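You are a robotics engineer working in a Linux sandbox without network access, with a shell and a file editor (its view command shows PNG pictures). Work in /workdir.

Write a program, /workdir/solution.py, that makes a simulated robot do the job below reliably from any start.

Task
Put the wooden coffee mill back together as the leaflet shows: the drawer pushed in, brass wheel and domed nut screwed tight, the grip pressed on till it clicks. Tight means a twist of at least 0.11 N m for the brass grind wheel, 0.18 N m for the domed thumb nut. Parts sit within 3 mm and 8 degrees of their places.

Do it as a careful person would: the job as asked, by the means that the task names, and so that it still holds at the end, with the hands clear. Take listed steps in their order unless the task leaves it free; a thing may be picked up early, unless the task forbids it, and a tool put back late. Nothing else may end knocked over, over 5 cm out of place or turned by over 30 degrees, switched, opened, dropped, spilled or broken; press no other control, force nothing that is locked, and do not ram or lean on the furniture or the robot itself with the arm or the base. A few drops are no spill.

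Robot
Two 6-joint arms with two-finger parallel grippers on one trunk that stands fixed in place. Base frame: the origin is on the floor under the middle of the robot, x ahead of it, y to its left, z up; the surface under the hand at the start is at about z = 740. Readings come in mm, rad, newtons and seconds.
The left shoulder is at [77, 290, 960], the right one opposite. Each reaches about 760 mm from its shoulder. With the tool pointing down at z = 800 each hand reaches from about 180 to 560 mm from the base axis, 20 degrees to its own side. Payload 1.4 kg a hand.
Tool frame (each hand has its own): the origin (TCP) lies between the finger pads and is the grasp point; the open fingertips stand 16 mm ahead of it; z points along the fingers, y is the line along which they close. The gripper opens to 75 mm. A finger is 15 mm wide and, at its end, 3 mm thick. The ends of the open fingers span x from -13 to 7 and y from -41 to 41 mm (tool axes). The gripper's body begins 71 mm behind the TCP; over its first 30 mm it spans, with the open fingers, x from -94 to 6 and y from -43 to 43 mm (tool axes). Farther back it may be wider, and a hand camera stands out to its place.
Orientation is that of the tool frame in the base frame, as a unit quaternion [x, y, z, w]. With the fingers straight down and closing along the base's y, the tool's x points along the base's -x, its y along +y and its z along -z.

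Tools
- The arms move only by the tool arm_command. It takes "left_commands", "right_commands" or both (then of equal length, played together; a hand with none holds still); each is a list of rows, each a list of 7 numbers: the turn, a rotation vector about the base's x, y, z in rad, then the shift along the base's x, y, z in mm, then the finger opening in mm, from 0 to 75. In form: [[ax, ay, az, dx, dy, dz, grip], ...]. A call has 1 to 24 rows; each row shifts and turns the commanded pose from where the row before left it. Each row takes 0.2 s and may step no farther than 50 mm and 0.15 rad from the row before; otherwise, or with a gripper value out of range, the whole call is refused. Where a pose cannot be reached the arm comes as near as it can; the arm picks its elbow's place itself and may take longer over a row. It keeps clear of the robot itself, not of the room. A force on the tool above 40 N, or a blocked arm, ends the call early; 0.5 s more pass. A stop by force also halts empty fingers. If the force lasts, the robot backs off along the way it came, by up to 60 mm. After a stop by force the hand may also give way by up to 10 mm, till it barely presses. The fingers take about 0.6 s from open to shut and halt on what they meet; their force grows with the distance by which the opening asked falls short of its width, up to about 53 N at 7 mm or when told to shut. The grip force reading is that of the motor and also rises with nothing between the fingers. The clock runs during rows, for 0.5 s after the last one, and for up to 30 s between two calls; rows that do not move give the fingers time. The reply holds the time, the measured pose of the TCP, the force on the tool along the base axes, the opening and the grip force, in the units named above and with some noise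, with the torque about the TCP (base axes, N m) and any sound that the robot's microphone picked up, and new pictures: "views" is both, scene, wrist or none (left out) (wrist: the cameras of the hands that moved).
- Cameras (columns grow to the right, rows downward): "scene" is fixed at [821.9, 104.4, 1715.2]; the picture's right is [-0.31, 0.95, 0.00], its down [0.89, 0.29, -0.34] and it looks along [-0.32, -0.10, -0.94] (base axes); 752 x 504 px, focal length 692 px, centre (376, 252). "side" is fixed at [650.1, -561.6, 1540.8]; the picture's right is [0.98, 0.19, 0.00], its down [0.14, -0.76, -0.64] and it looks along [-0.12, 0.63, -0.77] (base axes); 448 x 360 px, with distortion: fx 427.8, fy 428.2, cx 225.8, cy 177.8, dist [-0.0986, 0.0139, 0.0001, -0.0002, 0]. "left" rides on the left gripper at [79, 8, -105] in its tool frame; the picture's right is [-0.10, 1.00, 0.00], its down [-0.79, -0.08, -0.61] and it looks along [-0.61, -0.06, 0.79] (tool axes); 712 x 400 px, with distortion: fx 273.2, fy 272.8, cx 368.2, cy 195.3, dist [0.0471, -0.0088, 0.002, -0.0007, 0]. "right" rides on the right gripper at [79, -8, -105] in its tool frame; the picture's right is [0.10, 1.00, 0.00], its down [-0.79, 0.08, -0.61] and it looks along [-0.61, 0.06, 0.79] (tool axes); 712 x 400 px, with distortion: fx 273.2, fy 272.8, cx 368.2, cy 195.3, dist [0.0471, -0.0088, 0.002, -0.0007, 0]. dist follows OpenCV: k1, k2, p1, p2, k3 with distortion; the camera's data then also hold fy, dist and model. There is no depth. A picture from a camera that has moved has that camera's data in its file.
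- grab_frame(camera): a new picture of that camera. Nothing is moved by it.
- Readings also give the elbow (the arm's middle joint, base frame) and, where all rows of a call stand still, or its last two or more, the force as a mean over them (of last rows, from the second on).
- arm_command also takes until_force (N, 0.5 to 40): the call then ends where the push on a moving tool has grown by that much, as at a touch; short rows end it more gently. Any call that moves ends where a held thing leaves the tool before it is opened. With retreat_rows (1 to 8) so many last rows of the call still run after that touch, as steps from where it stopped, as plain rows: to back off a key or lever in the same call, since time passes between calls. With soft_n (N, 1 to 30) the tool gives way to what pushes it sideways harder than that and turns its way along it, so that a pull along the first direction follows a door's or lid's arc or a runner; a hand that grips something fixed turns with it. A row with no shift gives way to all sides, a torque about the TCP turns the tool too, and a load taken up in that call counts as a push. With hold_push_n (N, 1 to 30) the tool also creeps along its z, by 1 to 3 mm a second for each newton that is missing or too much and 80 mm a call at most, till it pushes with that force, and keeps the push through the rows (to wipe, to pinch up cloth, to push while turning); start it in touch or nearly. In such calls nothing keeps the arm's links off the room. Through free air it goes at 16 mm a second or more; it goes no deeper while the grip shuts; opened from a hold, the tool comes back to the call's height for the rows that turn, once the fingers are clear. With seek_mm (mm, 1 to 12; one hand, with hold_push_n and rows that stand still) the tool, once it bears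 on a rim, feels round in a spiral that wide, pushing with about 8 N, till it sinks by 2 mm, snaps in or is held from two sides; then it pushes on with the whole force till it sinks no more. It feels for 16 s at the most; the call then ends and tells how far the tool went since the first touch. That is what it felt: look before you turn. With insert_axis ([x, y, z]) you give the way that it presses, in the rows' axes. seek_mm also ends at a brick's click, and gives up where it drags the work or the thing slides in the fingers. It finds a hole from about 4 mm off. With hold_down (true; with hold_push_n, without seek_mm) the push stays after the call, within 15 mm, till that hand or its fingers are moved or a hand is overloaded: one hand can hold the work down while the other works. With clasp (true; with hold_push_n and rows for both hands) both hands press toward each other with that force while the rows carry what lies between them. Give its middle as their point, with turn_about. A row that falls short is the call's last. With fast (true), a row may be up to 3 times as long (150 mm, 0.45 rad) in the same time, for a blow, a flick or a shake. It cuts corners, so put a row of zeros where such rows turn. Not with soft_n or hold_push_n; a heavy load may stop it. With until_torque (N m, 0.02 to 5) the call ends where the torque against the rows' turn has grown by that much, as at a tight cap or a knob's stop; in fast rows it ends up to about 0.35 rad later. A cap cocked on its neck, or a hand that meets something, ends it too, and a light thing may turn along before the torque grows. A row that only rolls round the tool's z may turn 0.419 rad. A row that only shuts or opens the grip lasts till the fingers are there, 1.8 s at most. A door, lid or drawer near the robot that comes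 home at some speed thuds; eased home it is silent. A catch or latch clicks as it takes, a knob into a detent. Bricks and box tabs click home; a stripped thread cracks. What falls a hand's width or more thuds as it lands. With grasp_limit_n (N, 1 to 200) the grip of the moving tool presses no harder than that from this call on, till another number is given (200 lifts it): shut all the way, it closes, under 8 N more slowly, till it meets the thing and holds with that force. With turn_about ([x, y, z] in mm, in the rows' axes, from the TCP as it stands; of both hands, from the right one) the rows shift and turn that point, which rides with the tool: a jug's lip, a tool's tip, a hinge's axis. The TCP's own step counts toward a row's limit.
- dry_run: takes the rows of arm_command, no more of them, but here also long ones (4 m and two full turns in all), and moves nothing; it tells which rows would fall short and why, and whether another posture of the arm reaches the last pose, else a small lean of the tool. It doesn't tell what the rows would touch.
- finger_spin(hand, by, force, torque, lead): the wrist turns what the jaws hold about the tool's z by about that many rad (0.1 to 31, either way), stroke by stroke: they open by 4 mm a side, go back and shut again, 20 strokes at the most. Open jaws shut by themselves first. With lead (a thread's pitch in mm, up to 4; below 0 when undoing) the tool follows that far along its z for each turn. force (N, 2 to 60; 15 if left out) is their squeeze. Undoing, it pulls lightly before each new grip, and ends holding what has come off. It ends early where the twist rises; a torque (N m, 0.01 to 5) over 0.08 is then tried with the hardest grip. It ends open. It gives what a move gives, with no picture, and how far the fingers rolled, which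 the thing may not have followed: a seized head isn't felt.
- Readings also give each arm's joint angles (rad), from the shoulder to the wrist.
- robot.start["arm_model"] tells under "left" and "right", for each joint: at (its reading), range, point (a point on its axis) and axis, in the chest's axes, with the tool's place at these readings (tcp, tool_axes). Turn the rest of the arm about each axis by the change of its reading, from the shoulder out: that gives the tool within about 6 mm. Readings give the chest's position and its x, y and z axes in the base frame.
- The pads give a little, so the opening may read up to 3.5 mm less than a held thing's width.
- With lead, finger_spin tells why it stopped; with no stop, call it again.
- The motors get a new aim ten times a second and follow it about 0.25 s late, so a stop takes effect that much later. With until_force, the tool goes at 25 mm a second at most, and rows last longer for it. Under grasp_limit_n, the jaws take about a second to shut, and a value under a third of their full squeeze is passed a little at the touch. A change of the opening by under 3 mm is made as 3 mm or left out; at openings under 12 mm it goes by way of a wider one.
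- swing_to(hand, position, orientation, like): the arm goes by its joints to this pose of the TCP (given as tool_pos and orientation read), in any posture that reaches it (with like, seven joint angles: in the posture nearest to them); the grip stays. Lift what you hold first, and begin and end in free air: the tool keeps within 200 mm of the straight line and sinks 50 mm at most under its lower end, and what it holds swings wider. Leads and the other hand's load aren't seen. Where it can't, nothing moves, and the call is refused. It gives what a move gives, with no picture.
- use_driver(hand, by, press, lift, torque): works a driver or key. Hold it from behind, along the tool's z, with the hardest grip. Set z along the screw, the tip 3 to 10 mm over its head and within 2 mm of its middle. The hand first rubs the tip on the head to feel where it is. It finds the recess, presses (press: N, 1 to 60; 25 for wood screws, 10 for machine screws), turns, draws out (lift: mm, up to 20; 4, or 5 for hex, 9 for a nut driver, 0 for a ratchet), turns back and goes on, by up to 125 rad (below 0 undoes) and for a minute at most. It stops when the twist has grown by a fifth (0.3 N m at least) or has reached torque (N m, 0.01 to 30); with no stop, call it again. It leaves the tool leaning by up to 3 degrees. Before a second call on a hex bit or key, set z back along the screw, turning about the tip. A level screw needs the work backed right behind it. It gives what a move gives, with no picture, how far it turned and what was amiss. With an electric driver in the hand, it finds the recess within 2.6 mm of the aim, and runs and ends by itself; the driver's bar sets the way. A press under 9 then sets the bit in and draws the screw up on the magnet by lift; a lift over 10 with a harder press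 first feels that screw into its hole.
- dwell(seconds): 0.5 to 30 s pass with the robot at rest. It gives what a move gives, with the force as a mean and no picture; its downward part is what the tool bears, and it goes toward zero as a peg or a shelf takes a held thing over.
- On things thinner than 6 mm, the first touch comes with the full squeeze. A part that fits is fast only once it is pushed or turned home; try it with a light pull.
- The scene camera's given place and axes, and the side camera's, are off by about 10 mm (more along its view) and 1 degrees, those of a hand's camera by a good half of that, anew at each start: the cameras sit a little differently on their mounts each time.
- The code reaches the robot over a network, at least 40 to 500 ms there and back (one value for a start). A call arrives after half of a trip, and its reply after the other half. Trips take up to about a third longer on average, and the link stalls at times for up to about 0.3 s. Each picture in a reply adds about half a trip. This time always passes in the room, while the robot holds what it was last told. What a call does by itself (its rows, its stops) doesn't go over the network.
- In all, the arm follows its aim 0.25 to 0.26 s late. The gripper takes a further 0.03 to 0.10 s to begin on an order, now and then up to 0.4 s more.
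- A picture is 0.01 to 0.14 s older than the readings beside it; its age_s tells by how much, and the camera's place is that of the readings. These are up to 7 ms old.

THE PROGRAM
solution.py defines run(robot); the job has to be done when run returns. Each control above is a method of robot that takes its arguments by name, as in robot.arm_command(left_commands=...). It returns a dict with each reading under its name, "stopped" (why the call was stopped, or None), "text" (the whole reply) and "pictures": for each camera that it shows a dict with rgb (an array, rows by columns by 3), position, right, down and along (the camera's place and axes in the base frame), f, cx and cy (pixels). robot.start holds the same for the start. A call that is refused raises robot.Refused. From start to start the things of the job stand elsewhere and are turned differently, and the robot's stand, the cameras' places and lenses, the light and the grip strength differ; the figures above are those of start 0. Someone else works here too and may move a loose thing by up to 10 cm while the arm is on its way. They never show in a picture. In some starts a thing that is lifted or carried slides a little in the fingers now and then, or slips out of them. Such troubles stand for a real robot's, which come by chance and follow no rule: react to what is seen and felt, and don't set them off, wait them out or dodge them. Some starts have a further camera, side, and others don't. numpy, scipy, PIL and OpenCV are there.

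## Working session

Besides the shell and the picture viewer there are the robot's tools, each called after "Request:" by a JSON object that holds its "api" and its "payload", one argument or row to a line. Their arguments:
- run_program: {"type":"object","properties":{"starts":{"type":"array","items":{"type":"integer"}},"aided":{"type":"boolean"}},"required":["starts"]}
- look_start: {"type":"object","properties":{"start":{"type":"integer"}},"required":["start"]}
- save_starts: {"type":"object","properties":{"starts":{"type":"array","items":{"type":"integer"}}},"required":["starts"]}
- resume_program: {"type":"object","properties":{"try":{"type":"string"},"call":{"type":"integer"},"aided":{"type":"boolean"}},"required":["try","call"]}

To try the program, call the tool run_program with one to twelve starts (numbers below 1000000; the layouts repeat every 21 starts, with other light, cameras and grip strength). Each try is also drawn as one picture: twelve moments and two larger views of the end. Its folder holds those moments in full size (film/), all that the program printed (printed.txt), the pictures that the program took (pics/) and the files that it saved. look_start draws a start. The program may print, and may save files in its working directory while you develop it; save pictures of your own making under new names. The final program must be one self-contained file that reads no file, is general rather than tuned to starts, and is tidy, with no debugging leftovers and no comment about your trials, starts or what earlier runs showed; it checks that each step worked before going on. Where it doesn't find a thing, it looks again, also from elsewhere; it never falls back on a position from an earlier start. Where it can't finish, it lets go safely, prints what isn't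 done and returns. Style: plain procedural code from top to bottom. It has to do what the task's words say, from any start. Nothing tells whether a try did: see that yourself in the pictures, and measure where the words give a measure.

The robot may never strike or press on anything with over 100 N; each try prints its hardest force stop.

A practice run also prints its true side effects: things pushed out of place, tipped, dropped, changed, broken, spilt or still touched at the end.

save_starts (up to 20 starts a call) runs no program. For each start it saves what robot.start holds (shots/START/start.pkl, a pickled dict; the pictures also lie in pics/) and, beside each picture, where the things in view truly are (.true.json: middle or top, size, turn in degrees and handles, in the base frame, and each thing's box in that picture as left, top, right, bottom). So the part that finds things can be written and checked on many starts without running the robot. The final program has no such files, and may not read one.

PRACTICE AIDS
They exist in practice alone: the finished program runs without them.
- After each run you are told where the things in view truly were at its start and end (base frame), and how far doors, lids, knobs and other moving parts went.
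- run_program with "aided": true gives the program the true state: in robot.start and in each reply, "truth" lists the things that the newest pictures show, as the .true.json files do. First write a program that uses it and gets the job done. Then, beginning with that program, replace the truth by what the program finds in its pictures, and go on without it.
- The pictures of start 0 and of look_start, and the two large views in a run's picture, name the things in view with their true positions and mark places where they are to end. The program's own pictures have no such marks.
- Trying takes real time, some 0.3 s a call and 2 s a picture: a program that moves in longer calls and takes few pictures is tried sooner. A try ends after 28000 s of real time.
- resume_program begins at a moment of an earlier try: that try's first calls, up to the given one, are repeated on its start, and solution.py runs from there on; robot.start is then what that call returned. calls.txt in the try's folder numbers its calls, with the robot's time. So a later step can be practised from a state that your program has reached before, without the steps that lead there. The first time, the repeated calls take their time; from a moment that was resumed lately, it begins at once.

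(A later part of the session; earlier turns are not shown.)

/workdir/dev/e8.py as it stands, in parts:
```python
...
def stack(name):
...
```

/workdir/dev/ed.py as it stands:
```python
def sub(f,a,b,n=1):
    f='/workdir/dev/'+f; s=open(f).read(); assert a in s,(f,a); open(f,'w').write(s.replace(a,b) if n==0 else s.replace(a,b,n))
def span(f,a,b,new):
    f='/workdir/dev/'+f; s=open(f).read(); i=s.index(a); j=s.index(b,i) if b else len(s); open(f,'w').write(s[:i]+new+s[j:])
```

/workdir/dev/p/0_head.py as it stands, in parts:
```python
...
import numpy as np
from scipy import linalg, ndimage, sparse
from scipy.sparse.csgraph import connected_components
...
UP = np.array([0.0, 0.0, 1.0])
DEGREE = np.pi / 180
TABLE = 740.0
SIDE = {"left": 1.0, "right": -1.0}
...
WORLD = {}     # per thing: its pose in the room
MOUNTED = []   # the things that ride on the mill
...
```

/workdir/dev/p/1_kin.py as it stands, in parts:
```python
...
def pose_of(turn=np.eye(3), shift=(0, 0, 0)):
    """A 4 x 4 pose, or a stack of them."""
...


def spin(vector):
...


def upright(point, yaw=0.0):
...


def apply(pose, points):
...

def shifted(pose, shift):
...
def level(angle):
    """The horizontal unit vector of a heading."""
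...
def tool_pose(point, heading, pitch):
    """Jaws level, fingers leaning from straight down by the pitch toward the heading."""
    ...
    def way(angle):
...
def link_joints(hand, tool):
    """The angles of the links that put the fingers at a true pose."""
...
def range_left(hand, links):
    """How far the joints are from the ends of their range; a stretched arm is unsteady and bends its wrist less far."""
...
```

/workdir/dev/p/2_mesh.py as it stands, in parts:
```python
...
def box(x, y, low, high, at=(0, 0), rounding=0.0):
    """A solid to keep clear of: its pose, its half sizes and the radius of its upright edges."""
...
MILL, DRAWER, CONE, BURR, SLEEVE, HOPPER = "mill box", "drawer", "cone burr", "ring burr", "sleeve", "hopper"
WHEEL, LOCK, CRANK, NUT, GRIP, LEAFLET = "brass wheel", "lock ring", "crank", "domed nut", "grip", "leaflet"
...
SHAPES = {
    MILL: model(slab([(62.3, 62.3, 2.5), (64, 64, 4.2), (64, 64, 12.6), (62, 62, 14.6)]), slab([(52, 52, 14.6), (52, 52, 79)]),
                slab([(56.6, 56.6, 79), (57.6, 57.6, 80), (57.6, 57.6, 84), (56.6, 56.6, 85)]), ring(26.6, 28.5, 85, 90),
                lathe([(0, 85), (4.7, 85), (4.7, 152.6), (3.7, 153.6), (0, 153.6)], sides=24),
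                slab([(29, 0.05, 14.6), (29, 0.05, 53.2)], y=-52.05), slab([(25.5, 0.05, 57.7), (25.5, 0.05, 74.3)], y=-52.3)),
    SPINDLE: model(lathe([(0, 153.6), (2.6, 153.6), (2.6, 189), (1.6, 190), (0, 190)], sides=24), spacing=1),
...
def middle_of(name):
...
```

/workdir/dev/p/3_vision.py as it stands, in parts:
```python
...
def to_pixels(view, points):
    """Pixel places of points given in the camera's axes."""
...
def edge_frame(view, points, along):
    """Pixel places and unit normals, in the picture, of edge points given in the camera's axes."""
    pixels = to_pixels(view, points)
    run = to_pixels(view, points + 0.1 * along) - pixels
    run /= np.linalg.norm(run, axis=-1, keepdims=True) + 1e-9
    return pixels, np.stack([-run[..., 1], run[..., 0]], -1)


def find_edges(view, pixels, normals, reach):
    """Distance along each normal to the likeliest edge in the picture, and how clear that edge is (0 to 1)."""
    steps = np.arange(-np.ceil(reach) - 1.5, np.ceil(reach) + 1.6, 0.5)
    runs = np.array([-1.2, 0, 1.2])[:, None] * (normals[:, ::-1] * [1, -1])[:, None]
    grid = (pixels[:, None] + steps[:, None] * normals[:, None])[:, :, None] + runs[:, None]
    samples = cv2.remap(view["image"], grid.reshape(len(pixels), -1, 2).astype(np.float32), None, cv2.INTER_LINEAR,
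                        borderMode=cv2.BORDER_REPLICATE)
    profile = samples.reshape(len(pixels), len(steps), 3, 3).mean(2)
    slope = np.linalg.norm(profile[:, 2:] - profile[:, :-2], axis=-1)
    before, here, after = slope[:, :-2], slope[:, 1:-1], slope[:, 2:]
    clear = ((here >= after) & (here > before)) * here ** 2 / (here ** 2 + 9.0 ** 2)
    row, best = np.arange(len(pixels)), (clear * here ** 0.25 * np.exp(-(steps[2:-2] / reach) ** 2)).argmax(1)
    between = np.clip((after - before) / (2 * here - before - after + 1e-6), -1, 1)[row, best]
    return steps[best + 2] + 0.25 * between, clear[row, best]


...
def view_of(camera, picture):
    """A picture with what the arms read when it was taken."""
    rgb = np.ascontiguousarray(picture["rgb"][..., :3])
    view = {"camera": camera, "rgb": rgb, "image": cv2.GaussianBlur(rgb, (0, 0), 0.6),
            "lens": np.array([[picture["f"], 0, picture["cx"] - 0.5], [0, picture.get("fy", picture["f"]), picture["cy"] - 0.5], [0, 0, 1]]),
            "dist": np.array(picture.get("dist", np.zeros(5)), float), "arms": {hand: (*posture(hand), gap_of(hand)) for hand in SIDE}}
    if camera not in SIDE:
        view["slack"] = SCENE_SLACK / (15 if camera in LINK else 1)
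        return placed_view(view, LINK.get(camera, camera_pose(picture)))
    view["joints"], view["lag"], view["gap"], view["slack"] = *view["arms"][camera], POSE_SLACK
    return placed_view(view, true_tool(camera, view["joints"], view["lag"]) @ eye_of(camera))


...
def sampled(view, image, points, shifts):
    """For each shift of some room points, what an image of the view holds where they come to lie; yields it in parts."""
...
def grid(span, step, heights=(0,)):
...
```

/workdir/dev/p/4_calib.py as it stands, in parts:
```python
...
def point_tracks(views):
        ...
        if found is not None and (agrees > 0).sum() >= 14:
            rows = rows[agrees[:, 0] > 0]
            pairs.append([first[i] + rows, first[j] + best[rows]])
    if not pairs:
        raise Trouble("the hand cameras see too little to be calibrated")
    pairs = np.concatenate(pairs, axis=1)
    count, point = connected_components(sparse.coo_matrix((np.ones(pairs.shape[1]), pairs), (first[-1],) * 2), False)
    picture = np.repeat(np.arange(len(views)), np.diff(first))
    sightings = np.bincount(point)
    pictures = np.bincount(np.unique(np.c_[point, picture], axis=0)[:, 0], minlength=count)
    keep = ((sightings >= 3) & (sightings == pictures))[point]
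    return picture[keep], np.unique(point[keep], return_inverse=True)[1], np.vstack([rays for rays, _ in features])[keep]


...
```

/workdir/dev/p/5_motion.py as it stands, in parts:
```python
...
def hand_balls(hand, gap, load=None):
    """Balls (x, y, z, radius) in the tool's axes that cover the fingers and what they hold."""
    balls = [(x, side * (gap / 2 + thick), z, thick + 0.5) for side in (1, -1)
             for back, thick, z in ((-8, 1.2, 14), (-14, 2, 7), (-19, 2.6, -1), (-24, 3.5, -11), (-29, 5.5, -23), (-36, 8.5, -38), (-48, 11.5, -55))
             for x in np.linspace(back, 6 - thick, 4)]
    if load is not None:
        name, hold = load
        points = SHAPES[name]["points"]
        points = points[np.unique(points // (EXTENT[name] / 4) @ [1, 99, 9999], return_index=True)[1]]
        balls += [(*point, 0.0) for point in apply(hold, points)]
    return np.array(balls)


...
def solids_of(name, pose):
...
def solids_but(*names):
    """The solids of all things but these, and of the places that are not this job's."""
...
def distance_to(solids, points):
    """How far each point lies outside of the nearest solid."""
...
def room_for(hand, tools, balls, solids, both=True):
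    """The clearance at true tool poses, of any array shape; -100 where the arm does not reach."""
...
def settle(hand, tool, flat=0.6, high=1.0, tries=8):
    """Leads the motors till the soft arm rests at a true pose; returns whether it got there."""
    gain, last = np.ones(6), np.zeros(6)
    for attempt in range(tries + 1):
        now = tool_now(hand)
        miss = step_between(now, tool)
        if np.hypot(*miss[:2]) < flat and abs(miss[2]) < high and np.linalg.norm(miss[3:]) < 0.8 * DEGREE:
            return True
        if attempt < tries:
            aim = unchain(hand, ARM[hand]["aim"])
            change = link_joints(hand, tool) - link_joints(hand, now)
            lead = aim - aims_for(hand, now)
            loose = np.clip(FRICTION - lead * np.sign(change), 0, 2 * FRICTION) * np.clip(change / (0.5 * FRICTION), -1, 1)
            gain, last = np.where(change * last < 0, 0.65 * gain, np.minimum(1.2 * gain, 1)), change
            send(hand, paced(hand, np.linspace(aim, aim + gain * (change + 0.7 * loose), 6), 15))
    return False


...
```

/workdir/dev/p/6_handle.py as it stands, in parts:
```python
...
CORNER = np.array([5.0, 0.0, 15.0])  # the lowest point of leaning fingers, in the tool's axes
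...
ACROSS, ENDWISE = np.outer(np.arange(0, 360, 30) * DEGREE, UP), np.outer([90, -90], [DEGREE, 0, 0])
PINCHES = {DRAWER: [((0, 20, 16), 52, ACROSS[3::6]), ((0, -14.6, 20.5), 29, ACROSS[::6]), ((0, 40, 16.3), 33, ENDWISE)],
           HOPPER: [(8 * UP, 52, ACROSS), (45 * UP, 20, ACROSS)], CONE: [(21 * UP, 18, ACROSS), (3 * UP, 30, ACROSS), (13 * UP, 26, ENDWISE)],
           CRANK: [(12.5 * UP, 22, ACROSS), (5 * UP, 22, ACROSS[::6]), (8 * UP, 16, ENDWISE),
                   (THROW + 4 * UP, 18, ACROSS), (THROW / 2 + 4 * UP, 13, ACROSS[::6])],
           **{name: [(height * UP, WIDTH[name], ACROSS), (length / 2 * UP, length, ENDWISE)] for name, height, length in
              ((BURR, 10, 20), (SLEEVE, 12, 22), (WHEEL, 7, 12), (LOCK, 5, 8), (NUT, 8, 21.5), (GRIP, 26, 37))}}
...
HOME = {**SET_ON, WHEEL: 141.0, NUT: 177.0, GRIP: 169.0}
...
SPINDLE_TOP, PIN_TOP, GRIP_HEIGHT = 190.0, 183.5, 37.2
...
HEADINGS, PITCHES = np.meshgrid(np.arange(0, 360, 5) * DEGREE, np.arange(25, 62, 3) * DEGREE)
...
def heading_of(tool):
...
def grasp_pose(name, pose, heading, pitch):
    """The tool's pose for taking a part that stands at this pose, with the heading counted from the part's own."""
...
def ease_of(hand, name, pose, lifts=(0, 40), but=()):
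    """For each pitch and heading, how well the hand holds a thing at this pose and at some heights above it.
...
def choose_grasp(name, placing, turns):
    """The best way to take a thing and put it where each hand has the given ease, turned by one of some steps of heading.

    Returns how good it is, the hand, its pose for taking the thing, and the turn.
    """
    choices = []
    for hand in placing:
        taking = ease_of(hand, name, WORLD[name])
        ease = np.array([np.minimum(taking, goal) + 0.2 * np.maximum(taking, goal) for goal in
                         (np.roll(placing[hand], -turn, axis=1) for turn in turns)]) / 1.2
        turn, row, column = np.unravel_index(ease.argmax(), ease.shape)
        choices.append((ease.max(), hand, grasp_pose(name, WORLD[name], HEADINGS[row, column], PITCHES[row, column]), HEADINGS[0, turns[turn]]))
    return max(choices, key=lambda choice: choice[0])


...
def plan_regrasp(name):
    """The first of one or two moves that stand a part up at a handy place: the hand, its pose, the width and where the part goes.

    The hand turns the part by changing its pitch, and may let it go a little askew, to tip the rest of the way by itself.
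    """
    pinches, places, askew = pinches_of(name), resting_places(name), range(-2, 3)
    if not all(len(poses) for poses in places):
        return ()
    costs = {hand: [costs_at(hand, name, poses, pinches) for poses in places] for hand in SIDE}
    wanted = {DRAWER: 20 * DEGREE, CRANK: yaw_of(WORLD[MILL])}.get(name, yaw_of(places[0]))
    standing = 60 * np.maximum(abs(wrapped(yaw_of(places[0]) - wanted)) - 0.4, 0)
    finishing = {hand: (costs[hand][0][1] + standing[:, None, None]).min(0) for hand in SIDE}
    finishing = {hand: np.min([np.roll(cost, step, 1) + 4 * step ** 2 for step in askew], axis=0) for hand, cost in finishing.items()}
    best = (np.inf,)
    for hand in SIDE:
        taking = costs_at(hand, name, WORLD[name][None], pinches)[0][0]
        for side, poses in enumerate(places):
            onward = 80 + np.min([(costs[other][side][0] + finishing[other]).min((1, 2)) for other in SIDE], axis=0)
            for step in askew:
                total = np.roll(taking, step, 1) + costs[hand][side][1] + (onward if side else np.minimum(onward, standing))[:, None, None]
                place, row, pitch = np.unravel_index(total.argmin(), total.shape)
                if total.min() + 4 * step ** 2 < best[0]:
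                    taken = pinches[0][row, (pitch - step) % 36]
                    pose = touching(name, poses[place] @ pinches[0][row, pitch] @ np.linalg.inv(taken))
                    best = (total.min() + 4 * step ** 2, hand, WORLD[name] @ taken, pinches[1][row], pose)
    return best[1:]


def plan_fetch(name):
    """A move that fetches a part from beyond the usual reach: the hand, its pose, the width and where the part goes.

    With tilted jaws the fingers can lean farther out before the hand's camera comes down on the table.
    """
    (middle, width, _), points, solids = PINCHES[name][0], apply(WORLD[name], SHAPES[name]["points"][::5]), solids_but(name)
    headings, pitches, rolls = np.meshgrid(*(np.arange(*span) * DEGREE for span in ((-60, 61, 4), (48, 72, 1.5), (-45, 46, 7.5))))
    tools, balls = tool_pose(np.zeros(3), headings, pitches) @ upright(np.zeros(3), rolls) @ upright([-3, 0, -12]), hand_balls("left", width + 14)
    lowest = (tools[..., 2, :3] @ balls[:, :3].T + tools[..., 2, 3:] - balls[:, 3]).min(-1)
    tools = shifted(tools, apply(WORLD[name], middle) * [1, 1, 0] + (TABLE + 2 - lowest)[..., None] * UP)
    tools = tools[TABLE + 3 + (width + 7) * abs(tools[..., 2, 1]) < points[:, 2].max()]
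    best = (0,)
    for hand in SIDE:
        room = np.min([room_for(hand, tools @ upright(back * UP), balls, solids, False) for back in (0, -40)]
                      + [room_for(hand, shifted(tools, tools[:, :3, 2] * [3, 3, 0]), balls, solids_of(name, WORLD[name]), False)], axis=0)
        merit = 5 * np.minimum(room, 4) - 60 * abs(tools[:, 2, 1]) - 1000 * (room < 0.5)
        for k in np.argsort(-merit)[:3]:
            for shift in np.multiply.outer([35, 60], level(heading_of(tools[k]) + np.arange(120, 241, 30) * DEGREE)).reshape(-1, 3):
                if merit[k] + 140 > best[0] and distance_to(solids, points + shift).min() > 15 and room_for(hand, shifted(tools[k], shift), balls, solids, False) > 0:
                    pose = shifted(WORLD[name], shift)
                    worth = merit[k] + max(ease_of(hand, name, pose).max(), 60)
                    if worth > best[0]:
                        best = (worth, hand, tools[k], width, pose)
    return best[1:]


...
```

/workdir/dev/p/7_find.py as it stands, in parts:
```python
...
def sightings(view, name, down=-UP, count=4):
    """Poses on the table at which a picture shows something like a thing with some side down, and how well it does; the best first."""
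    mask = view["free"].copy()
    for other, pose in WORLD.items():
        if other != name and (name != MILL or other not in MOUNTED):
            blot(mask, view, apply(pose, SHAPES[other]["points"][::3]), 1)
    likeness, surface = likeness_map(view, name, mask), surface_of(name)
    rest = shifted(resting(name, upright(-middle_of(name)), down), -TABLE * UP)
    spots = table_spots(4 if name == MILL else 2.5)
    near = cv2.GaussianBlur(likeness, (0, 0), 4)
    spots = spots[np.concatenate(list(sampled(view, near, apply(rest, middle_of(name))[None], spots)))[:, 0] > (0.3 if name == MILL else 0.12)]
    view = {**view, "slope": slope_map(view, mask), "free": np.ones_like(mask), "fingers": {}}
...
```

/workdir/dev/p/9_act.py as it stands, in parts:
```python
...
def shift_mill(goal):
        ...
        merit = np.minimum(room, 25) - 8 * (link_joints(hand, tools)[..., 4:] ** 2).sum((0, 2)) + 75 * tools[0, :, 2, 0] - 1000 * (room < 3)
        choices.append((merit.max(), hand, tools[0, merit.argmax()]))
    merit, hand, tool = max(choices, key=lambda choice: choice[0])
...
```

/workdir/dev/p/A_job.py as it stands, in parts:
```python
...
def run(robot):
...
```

```bash
cd /workdir/dev; sed -i 's/from scipy import linalg, ndimage, sparse/from scipy import linalg, sparse/' p/0_head.py
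sed -i -E 's/hand_balls\((hand|other|"left"|"right"), /hand_balls(/g' p/*.py
PYTHONPATH=. python3 - <<'E'
from ed import *
sub('p/3_vision.py','''    run = to_pixels(view, points + 0.1 * along) - pixels
    run /= np.linalg.norm(run, axis=-1, keepdims=True) + 1e-9
    return pixels, np.stack([-run[..., 1], run[..., 0]], -1)''','''    way = to_pixels(view, points + 0.1 * along) - pixels
    way /= np.linalg.norm(way, axis=-1, keepdims=True) + 1e-9
    return pixels, np.stack([-way[..., 1], way[..., 0]], -1)''')
sub('p/3_vision.py','    grid = (pixels','    places = (pixels'); sub('p/3_vision.py','grid.reshape(len(pixels)','places.reshape(len(pixels)')
sub('p/3_vision.py','    between = np.clip','    peak = np.clip'); sub('p/3_vision.py','0.25 * between','0.25 * peak')
sub('p/4_calib.py','    sightings = np.bincount(point)','    times = np.bincount(point)'); sub('p/4_calib.py','(sightings >= 3) & (sightings == pictures)','(times >= 3) & (times == pictures)')
sub('p/5_motion.py','for attempt in range(tries + 1):','for tried in range(tries + 1):'); sub('p/5_motion.py','if attempt < tries:','if tried < tries:')
E
grep -nE '.{136,}' p/*.py
```

```text
p/2_mesh.py:87:                  lathe([(0, 0), (4.5, 0), (4.5, 11), (9.8, 11), (9.8, 22), (0, 22)], pose_of(spin([np.pi / 2, 0, 0]), [0, -7.3, 20.5]))),
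p/2_mesh.py:113:    LEAFLET: [(pose_of(spin([-30 * DEGREE, 0, 0]), [0, -17.5, 133]), np.array([210, 3, 152]), 0.0), box(210, 96, 0, 6), box(30, 50, 0, 170, (0, 48))],
p/2_mesh.py:131:    return np.einsum("nk,nkj->nj", random.dirichlet(np.ones(3), count), triangles[random.choice(len(area), count, p=area / area.sum())])
p/3_vision.py:105:            "lens": np.array([[picture["f"], 0, picture["cx"] - 0.5], [0, picture.get("fy", picture["f"]), picture["cy"] - 0.5], [0, 0, 1]]),
p/3_vision.py:163:    members += [(names.index(MILL), name, np.linalg.inv(WORLD[MILL]) @ WORLD[name]) for name in MOUNTED if MILL in poses and name not in poses]
p/5_motion.py:6:             for back, thick, z in ((-8, 1.2, 14), (-14, 2, 7), (-19, 2.6, -1), (-24, 3.5, -11), (-29, 5.5, -23), (-36, 8.5, -38), (-48, 11.5, -55))
p/5_motion.py:239:    """Brings the hand's camera to look down at a point, and at what is within some depth under it, at about a right angle to a heading."""
p/5_motion.py:247:    merit = (np.minimum(room, 45) - 1000 * (room < 20) - 60 * np.cos(bearings - across) ** 2 - 0.1 * distances - 20 * abs(slopes - slope)
p/6_handle.py:12:           HOPPER: [(8 * UP, 52, ACROSS), (45 * UP, 20, ACROSS)], CONE: [(21 * UP, 18, ACROSS), (3 * UP, 30, ACROSS), (13 * UP, 26, ENDWISE)],
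p/6_handle.py:137:        choices.append((ease.max(), hand, grasp_pose(name, WORLD[name], HEADINGS[row, column], PITCHES[row, column]), HEADINGS[0, turns[turn]]))
p/6_handle.py:166:    merit = np.minimum(room, 60) - 0.1 * np.linalg.norm(spots - WORLD[name][:3, 3], axis=1) - 0.1 * abs(spots[:, 0] - 560) - 1000 * (room < 25)
p/6_handle.py:173:            choices.append((worth + 0.3 * merit[k] + 0.5 * min(placing[hand].max() - 135, 0), hand, tool, pose @ upright(np.zeros(3), turn)))
p/6_handle.py:189:        cost[((back > 0) & (x < 7.5) & (x > -10 - 0.73 * back) & (aside < 10 + 0.3 * back) & ((aside > 1.2) | (back > 74))).any(1)] = np.inf
p/6_handle.py:205:        putting[:, usable] = np.where(room > -2, costs[usable] + 0.3 * np.maximum(12 - room, 0) ** 2 + 30 * abs(first[usable, 2, 1]), np.inf)
p/6_handle.py:213:    room = distance_to(solids_but(name), spots + (TABLE + 6) * UP) - np.linalg.norm(SHAPES[name]["points"] - middle_of(name), axis=1).max()
p/6_handle.py:243:                total = np.roll(taking, step, 1) + costs[hand][side][1] + (onward if side else np.minimum(onward, standing))[:, None, None]
p/6_handle.py:259:    tools, balls = tool_pose(np.zeros(3), headings, pitches) @ upright(np.zeros(3), rolls) @ upright([-3, 0, -12]), hand_balls(width + 14)
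p/6_handle.py:266:                      + [room_for(hand, shifted(tools, tools[:, :3, 2] * [3, 3, 0]), balls, solids_of(name, WORLD[name]), False)], axis=0)
p/6_handle.py:270:                if merit[k] + 140 > best[0] and distance_to(solids, points + shift).min() > 15 and room_for(hand, shifted(tools[k], shift), balls, solids, False) > 0:
p/6_handle.py:300:    moves = np.array([[x, y, 0, 0, 0, turn * DEGREE] for x in range(-45, 61, 15) for y in range(-45, 46, 15) for turn in range(0, -76, -8)])
p/6_handle.py:327:            cost = effort + 60 * len(way) + 2 * max(12 - min(room[k], push_room), 0) + max(12 - min(gaps[name] for name in loose if name not in way), 0)
p/7_find.py:45:    spots = spots[np.concatenate(list(sampled(view, near, apply(rest, middle_of(name))[None], spots)))[:, 0] > (0.3 if name == MILL else 0.12)]
p/7_find.py:88:            others = sorted((other for other in closeups if other is not view), key=lambda other: -len(seen_edges(other, name, pose, WORLD)))
p/7_find.py:141:        places = [pose for overviews in ([scene], closeups) for _, _, pose in candidates(name, overviews, closeups, downs_of(name))[:2]]
p/9_act.py:133:        tools = np.array([grasp_pose(MILL, pose, HEADINGS[PITCHES > 46 * DEGREE], PITCHES[PITCHES > 46 * DEGREE]) for pose in (WORLD[MILL], goal)])
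p/9_act.py:134:        room = np.min([room_for(hand, shifted(tools, lift * UP), hand_balls(72), solids_but(MILL, *MOUNTED), False) for lift in (0, 30)], axis=(0, 1))
p/9_act.py:135:        merit = np.minimum(room, 25) - 8 * (link_joints(hand, tools)[..., 4:] ** 2).sum((0, 2)) + 75 * tools[0, :, 2, 0] - 1000 * (room < 3)
p/9_act.py:247:    cells = [apply(ahead, grid(1, 1, np.arange(-9, 5, 1.5)) + [along, aside, 0]) for along in range(-9, 10, 3) for aside in (-1.5, 1.5)]
p/9_act.py:375:        easy = ease_of(hand, name, seat, (0, 12, 45)) - 1000 * (range_left(hand, link_joints(hand, grasp_pose(name, seat, HEADINGS, PITCHES))) < 0.15)
p/9_act.py:429:    tools = tool_pose(WORLD[GRIP][:3, 3] * [1, 1, 0] + (WORLD[MILL][2, 3] + HOME[GRIP] + GRIP_HEIGHT + 2) * UP, HEADINGS, PITCHES - 15 * DEGREE) @ upright(-CORNER)
```

```bash
cd /workdir/dev; PYTHONPATH=. python3 - <<'E'
from ed import *
f='p/2_mesh.py'
sub(f,'(9.8, 22), (0, 22)], pose_of(spin([np.pi / 2','(9.8, 22), (0, 22)],\n                        pose_of(spin([np.pi / 2')
sub(f,'np.array([210, 3, 152]), 0.0), box(210','np.array([210, 3, 152]), 0.0),\n              box(210')
sub(f,'''    return np.einsum("nk,nkj->nj", random.dirichlet(np.ones(3), count), triangles[random.choice(len(area), count, p=area / area.sum())])''','''    shares = random.dirichlet(np.ones(3), count)
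    return np.einsum("nk,nkj->nj", shares, triangles[random.choice(len(area), count, p=area / area.sum())])''')
f='p/3_vision.py'
sub(f,'''    view = {"camera": camera, "rgb": rgb, "image": cv2.GaussianBlur(rgb, (0, 0), 0.6),
            "lens": np.array([[picture["f"], 0, picture["cx"] - 0.5], [0, picture.get("fy", picture["f"]), picture["cy"] - 0.5], [0, 0, 1]]),
''','''    lens = [[picture["f"], 0, picture["cx"] - 0.5], [0, picture.get("fy", picture["f"]), picture["cy"] - 0.5], [0, 0, 1]]
    view = {"camera": camera, "rgb": rgb, "image": cv2.GaussianBlur(rgb, (0, 0), 0.6), "lens": np.array(lens),
''')
sub(f,'@ WORLD[name]) for name in MOUNTED if MILL in poses','@ WORLD[name])\n                for name in MOUNTED if MILL in poses')
f='p/5_motion.py'
sub(f,'''    balls = [(x, side * (gap / 2 + thick), z, thick + 0.5) for side in (1, -1)
             for back, thick, z in ((-8, 1.2, 14), (-14, 2, 7), (-19, 2.6, -1), (-24, 3.5, -11), (-29, 5.5, -23), (-36, 8.5, -38), (-48, 11.5, -55))
             for x in np.linspace(back, 6 - thick, 4)]''','''    sections = ((-8, 1.2, 14), (-14, 2, 7), (-19, 2.6, -1), (-24, 3.5, -11), (-29, 5.5, -23), (-36, 8.5, -38), (-48, 11.5, -55))
    balls = [(x, side * (gap / 2 + thick), z, thick + 0.5)
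             for side in (1, -1) for back, thick, z in sections for x in np.linspace(back, 6 - thick, 4)]''')
sub(f,"Brings the hand's camera to look down at a point, and at what is within some depth under it, at about a right angle to a heading.","Brings the hand's camera to look at a point and at what is within some depth under it, about square to a heading.")
sub(f,''' - 0.1 * distances - 20 * abs(slopes - slope)
             - 8 * (link_joints(hand, tools)[:, 4:] ** 2).sum(1) + 200''',''' - 0.1 * distances
             - 20 * abs(slopes - slope) - 8 * (link_joints(hand, tools)[:, 4:] ** 2).sum(1)
             + 200''')
f='p/6_handle.py'
sub(f,'(45 * UP, 20, ACROSS)], CONE','(45 * UP, 20, ACROSS)],\n           CONE')
sub(f,'''        choices.append((ease.max(), hand, grasp_pose(name, WORLD[name], HEADINGS[row, column], PITCHES[row, column]), HEADINGS[0, turns[turn]]))''','''        tool = grasp_pose(name, WORLD[name], HEADINGS[row, column], PITCHES[row, column])
        choices.append((ease.max(), hand, tool, HEADINGS[0, turns[turn]]))''')
sub(f,'''    merit = np.minimum(room, 60) - 0.1 * np.linalg.norm(spots - WORLD[name][:3, 3], axis=1) - 0.1 * abs(spots[:, 0] - 560) - 1000 * (room < 25)''','''    effort = np.linalg.norm(spots - WORLD[name][:3, 3], axis=1) + abs(spots[:, 0] - 560)
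    merit = np.minimum(room, 60) - 0.1 * effort - 1000 * (room < 25)''')
sub(f,'''            choices.append((worth + 0.3 * merit[k] + 0.5 * min(placing[hand].max() - 135, 0), hand, tool, pose @ upright(np.zeros(3), turn)))''','''            worth += 0.3 * merit[k] + 0.5 * min(placing[hand].max() - 135, 0)
            choices.append((worth, hand, tool, pose @ upright(np.zeros(3), turn)))''')
sub(f,'''        cost[((back > 0) & (x < 7.5) & (x > -10 - 0.73 * back) & (aside < 10 + 0.3 * back) & ((aside > 1.2) | (back > 74))).any(1)] = np.inf''','''        within_hand = (back > 0) & (x < 7.5) & (x > -10 - 0.73 * back) & (aside < 10 + 0.3 * back)
        cost[(within_hand & ((aside > 1.2) | (back > 74))).any(1)] = np.inf''')
sub(f,'''        putting[:, usable] = np.where(room > -2, costs[usable] + 0.3 * np.maximum(12 - room, 0) ** 2 + 30 * abs(first[usable, 2, 1]), np.inf)''','''        awkward = costs[usable] + 0.3 * np.maximum(12 - room, 0) ** 2 + 30 * abs(first[usable, 2, 1])
        putting[:, usable] = np.where(room > -2, awkward, np.inf)''')
sub(f,'''    room = distance_to(solids_but(name), spots + (TABLE + 6) * UP) - np.linalg.norm(SHAPES[name]["points"] - middle_of(name), axis=1).max()''','''    radius = np.linalg.norm(SHAPES[name]["points"] - middle_of(name), axis=1).max()
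    room = distance_to(solids_but(name), spots + (TABLE + 6) * UP) - radius''')
sub(f,'''            for step in askew:
                total = np.roll(taking, step, 1) + costs[hand][side][1] + (onward if side else np.minimum(onward, standing))[:, None, None]''','''            onward = onward if side else np.minimum(onward, standing)
            for step in askew:
                total = np.roll(taking, step, 1) + costs[hand][side][1] + onward[:, None, None]''')
span(f,'    (middle, width, _), points, solids = PINCHES','    return best[1:]','''    middle, width, _ = PINCHES[name][0]
    points, solids, balls = apply(WORLD[name], SHAPES[name]["points"][::5]), solids_but(name), hand_balls(width + 14)
    headings, pitches, rolls = np.meshgrid(*(np.arange(*span) * DEGREE for span in ((-60, 61, 4), (48, 72, 1.5), (-45, 46, 7.5))))
    tools = tool_pose(np.zeros(3), headings, pitches) @ upright(np.zeros(3), rolls) @ upright([-3, 0, -12])
    lowest = (tools[..., 2, :3] @ balls[:, :3].T + tools[..., 2, 3:] - balls[:, 3]).min(-1)
    tools = shifted(tools, apply(WORLD[name], middle) * [1, 1, 0] + (TABLE + 2 - lowest)[..., None] * UP)
    tools = tools[TABLE + 3 + (width + 7) * abs(tools[..., 2, 1]) < points[:, 2].max()]
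    best, farther = (0,), shifted(tools, tools[:, :3, 2] * [3, 3, 0])
    for hand in SIDE:
        room = np.min([room_for(hand, tools @ upright(back * UP), balls, solids, False) for back in (0, -40)]
                      + [room_for(hand, farther, balls, solids_of(name, WORLD[name]), False)], axis=0)
        merit = 5 * np.minimum(room, 4) - 60 * abs(tools[:, 2, 1]) - 1000 * (room < 0.5)
        for k in np.argsort(-merit)[:3]:
            shifts = np.multiply.outer([35, 60], level(heading_of(tools[k]) + np.arange(120, 241, 30) * DEGREE)).reshape(-1, 3)
            reached = room_for(hand, shifted(tools[k], shifts), balls, solids, False) > 0
            for shift in shifts[reached & (distance_to(solids, points + shifts[:, None]).min(1) > 15) & (merit[k] + 140 > best[0])]:
                pose = shifted(WORLD[name], shift)
                worth = merit[k] + max(ease_of(hand, name, pose).max(), 60)
                if worth > best[0]:
                    best = (worth, hand, tools[k], width, pose)
''')
sub(f,'for x in range(-45, 61, 15) for y in range(-45, 46, 15) for turn','\n                      for x in range(-45, 61, 15) for y in range(-45, 46, 15) for turn'); sub(f,'turn * DEGREE] \n','turn * DEGREE]\n')
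sub(f,'''            cost = effort + 60 * len(way) + 2 * max(12 - min(room[k], push_room), 0) + max(12 - min(gaps[name] for name in loose if name not in way), 0)''','''            nearest = min((gaps[name] for name in loose if name not in way), default=99)
            cost = effort + 60 * len(way) + 2 * max(12 - min(room[k], push_room), 0) + max(12 - nearest, 0)''')
f='p/7_find.py'
sub(f,'''    near = cv2.GaussianBlur(likeness, (0, 0), 4)
    spots = spots[np.concatenate(list(sampled(view, near, apply(rest, middle_of(name))[None], spots)))[:, 0] > (0.3 if name == MILL else 0.12)]''','''    near = sampled(view, cv2.GaussianBlur(likeness, (0, 0), 4), apply(rest, middle_of(name))[None], spots)
    spots = spots[np.concatenate(list(near))[:, 0] > (0.3 if name == MILL else 0.12)]''')
sub(f,'if other is not view), key=lambda other','if other is not view),\n                            key=lambda other')
sub(f,'''for overviews in ([scene], closeups) for _, _, pose''','''for overviews in ([scene], closeups)
                  for _, _, pose''')
f='p/9_act.py'
span(f,'''    choices = []
    for hand in SIDE:
        tools = np.array([grasp_pose(MILL''','        choices.append((merit.max(), hand, tools[0','''    choices, flat, solids = [], PITCHES > 46 * DEGREE, solids_but(MILL, *MOUNTED)
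    tools = np.array([grasp_pose(MILL, pose, HEADINGS[flat], PITCHES[flat]) for pose in (WORLD[MILL], goal)])
    for hand in SIDE:
        room = np.min([room_for(hand, shifted(tools, lift * UP), hand_balls(72), solids, False) for lift in (0, 30)], axis=(0, 1))
        bends = (link_joints(hand, tools)[..., 4:] ** 2).sum((0, 2))
        merit = np.minimum(room, 25) - 8 * bends + 75 * tools[0, :, 2, 0] - 1000 * (room < 3)
''')
sub(f,'hand_balls(72), solids_but(MILL, *MOUNTED)) < 3','hand_balls(72), solids) < 3')
sub(f,'''    cells = [apply(ahead, grid(1, 1, np.arange(-9, 5, 1.5)) + [along, aside, 0]) for along in range(-9, 10, 3) for aside in (-1.5, 1.5)]''','''    cells = [apply(ahead, grid(1, 1, np.arange(-9, 5, 1.5)) + [along, aside, 0])
             for along in range(-9, 10, 3) for aside in (-1.5, 1.5)]''')
sub(f,'''        easy = ease_of(hand, name, seat, (0, 12, 45)) - 1000 * (range_left(hand, link_joints(hand, grasp_pose(name, seat, HEADINGS, PITCHES))) < 0.15)''','''        cramped = range_left(hand, link_joints(hand, grasp_pose(name, seat, HEADINGS, PITCHES))) < 0.15
        easy = ease_of(hand, name, seat, (0, 12, 45)) - 1000 * cramped''')
sub(f,'''    tools = tool_pose(WORLD[GRIP][:3, 3] * [1, 1, 0] + (WORLD[MILL][2, 3] + HOME[GRIP] + GRIP_HEIGHT + 2) * UP, HEADINGS, PITCHES - 15 * DEGREE) @ upright(-CORNER)
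    choices = []''','''    top = WORLD[GRIP][:3, 3] * [1, 1, 0] + (WORLD[MILL][2, 3] + HOME[GRIP] + GRIP_HEIGHT + 2) * UP
    tools, choices = tool_pose(top, HEADINGS, PITCHES - 15 * DEGREE) @ upright(-CORNER), []''')
E
./mk.sh p/*.py; python3 unused.py; python3 t63.py; ./mk.sh p/*.py h.py e22.py
```

```text
built
unused ['run']
early [('placed_view', 477, 482), ('eye_of', 479, 501), ('arm_balls', 492, 749), ('posture', 474, 852), ('tool_now', 792, 858), ('gap_of', 474, 862), ('forget', 890, 1032), ('move_aside', 1733, 1752), ('find_seated', 1954, 1957), ('clicked', 2084, 2093)]
long 0 135 2196
18 domed nut [715.4   8.3] left hd -44 pitch 60 jaw 26 to [685.5  60.4] handy True 2s
18 no grip domed nut [715.4   8.3] left hd -44 pitch 60 jaw 26 to [685.5  60.4] handy True 2s
False  domed nut [705.   8.] left hd -48 pitch 58 jaw 19 to [675.2  60.1] handy True 2s
False  domed nut [722.   8.] left hd -44 pitch 62 jaw 32 to [695.8  62. ] handy True 2s
False  domed nut [730.  10.] left hd -44 pitch 64 jaw 33 to [702.1  63.1] handy True 1s
False  domed nut [700. -20.] left hd -56 pitch 63 jaw 33 to [684.7  38. ] handy True 2s
False  domed nut [715. -25.] NONE 1s
False  domed nut [770. 150.] left hd 0 pitch 62 jaw -32 to [724.  188.5] handy True 1s
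built
```

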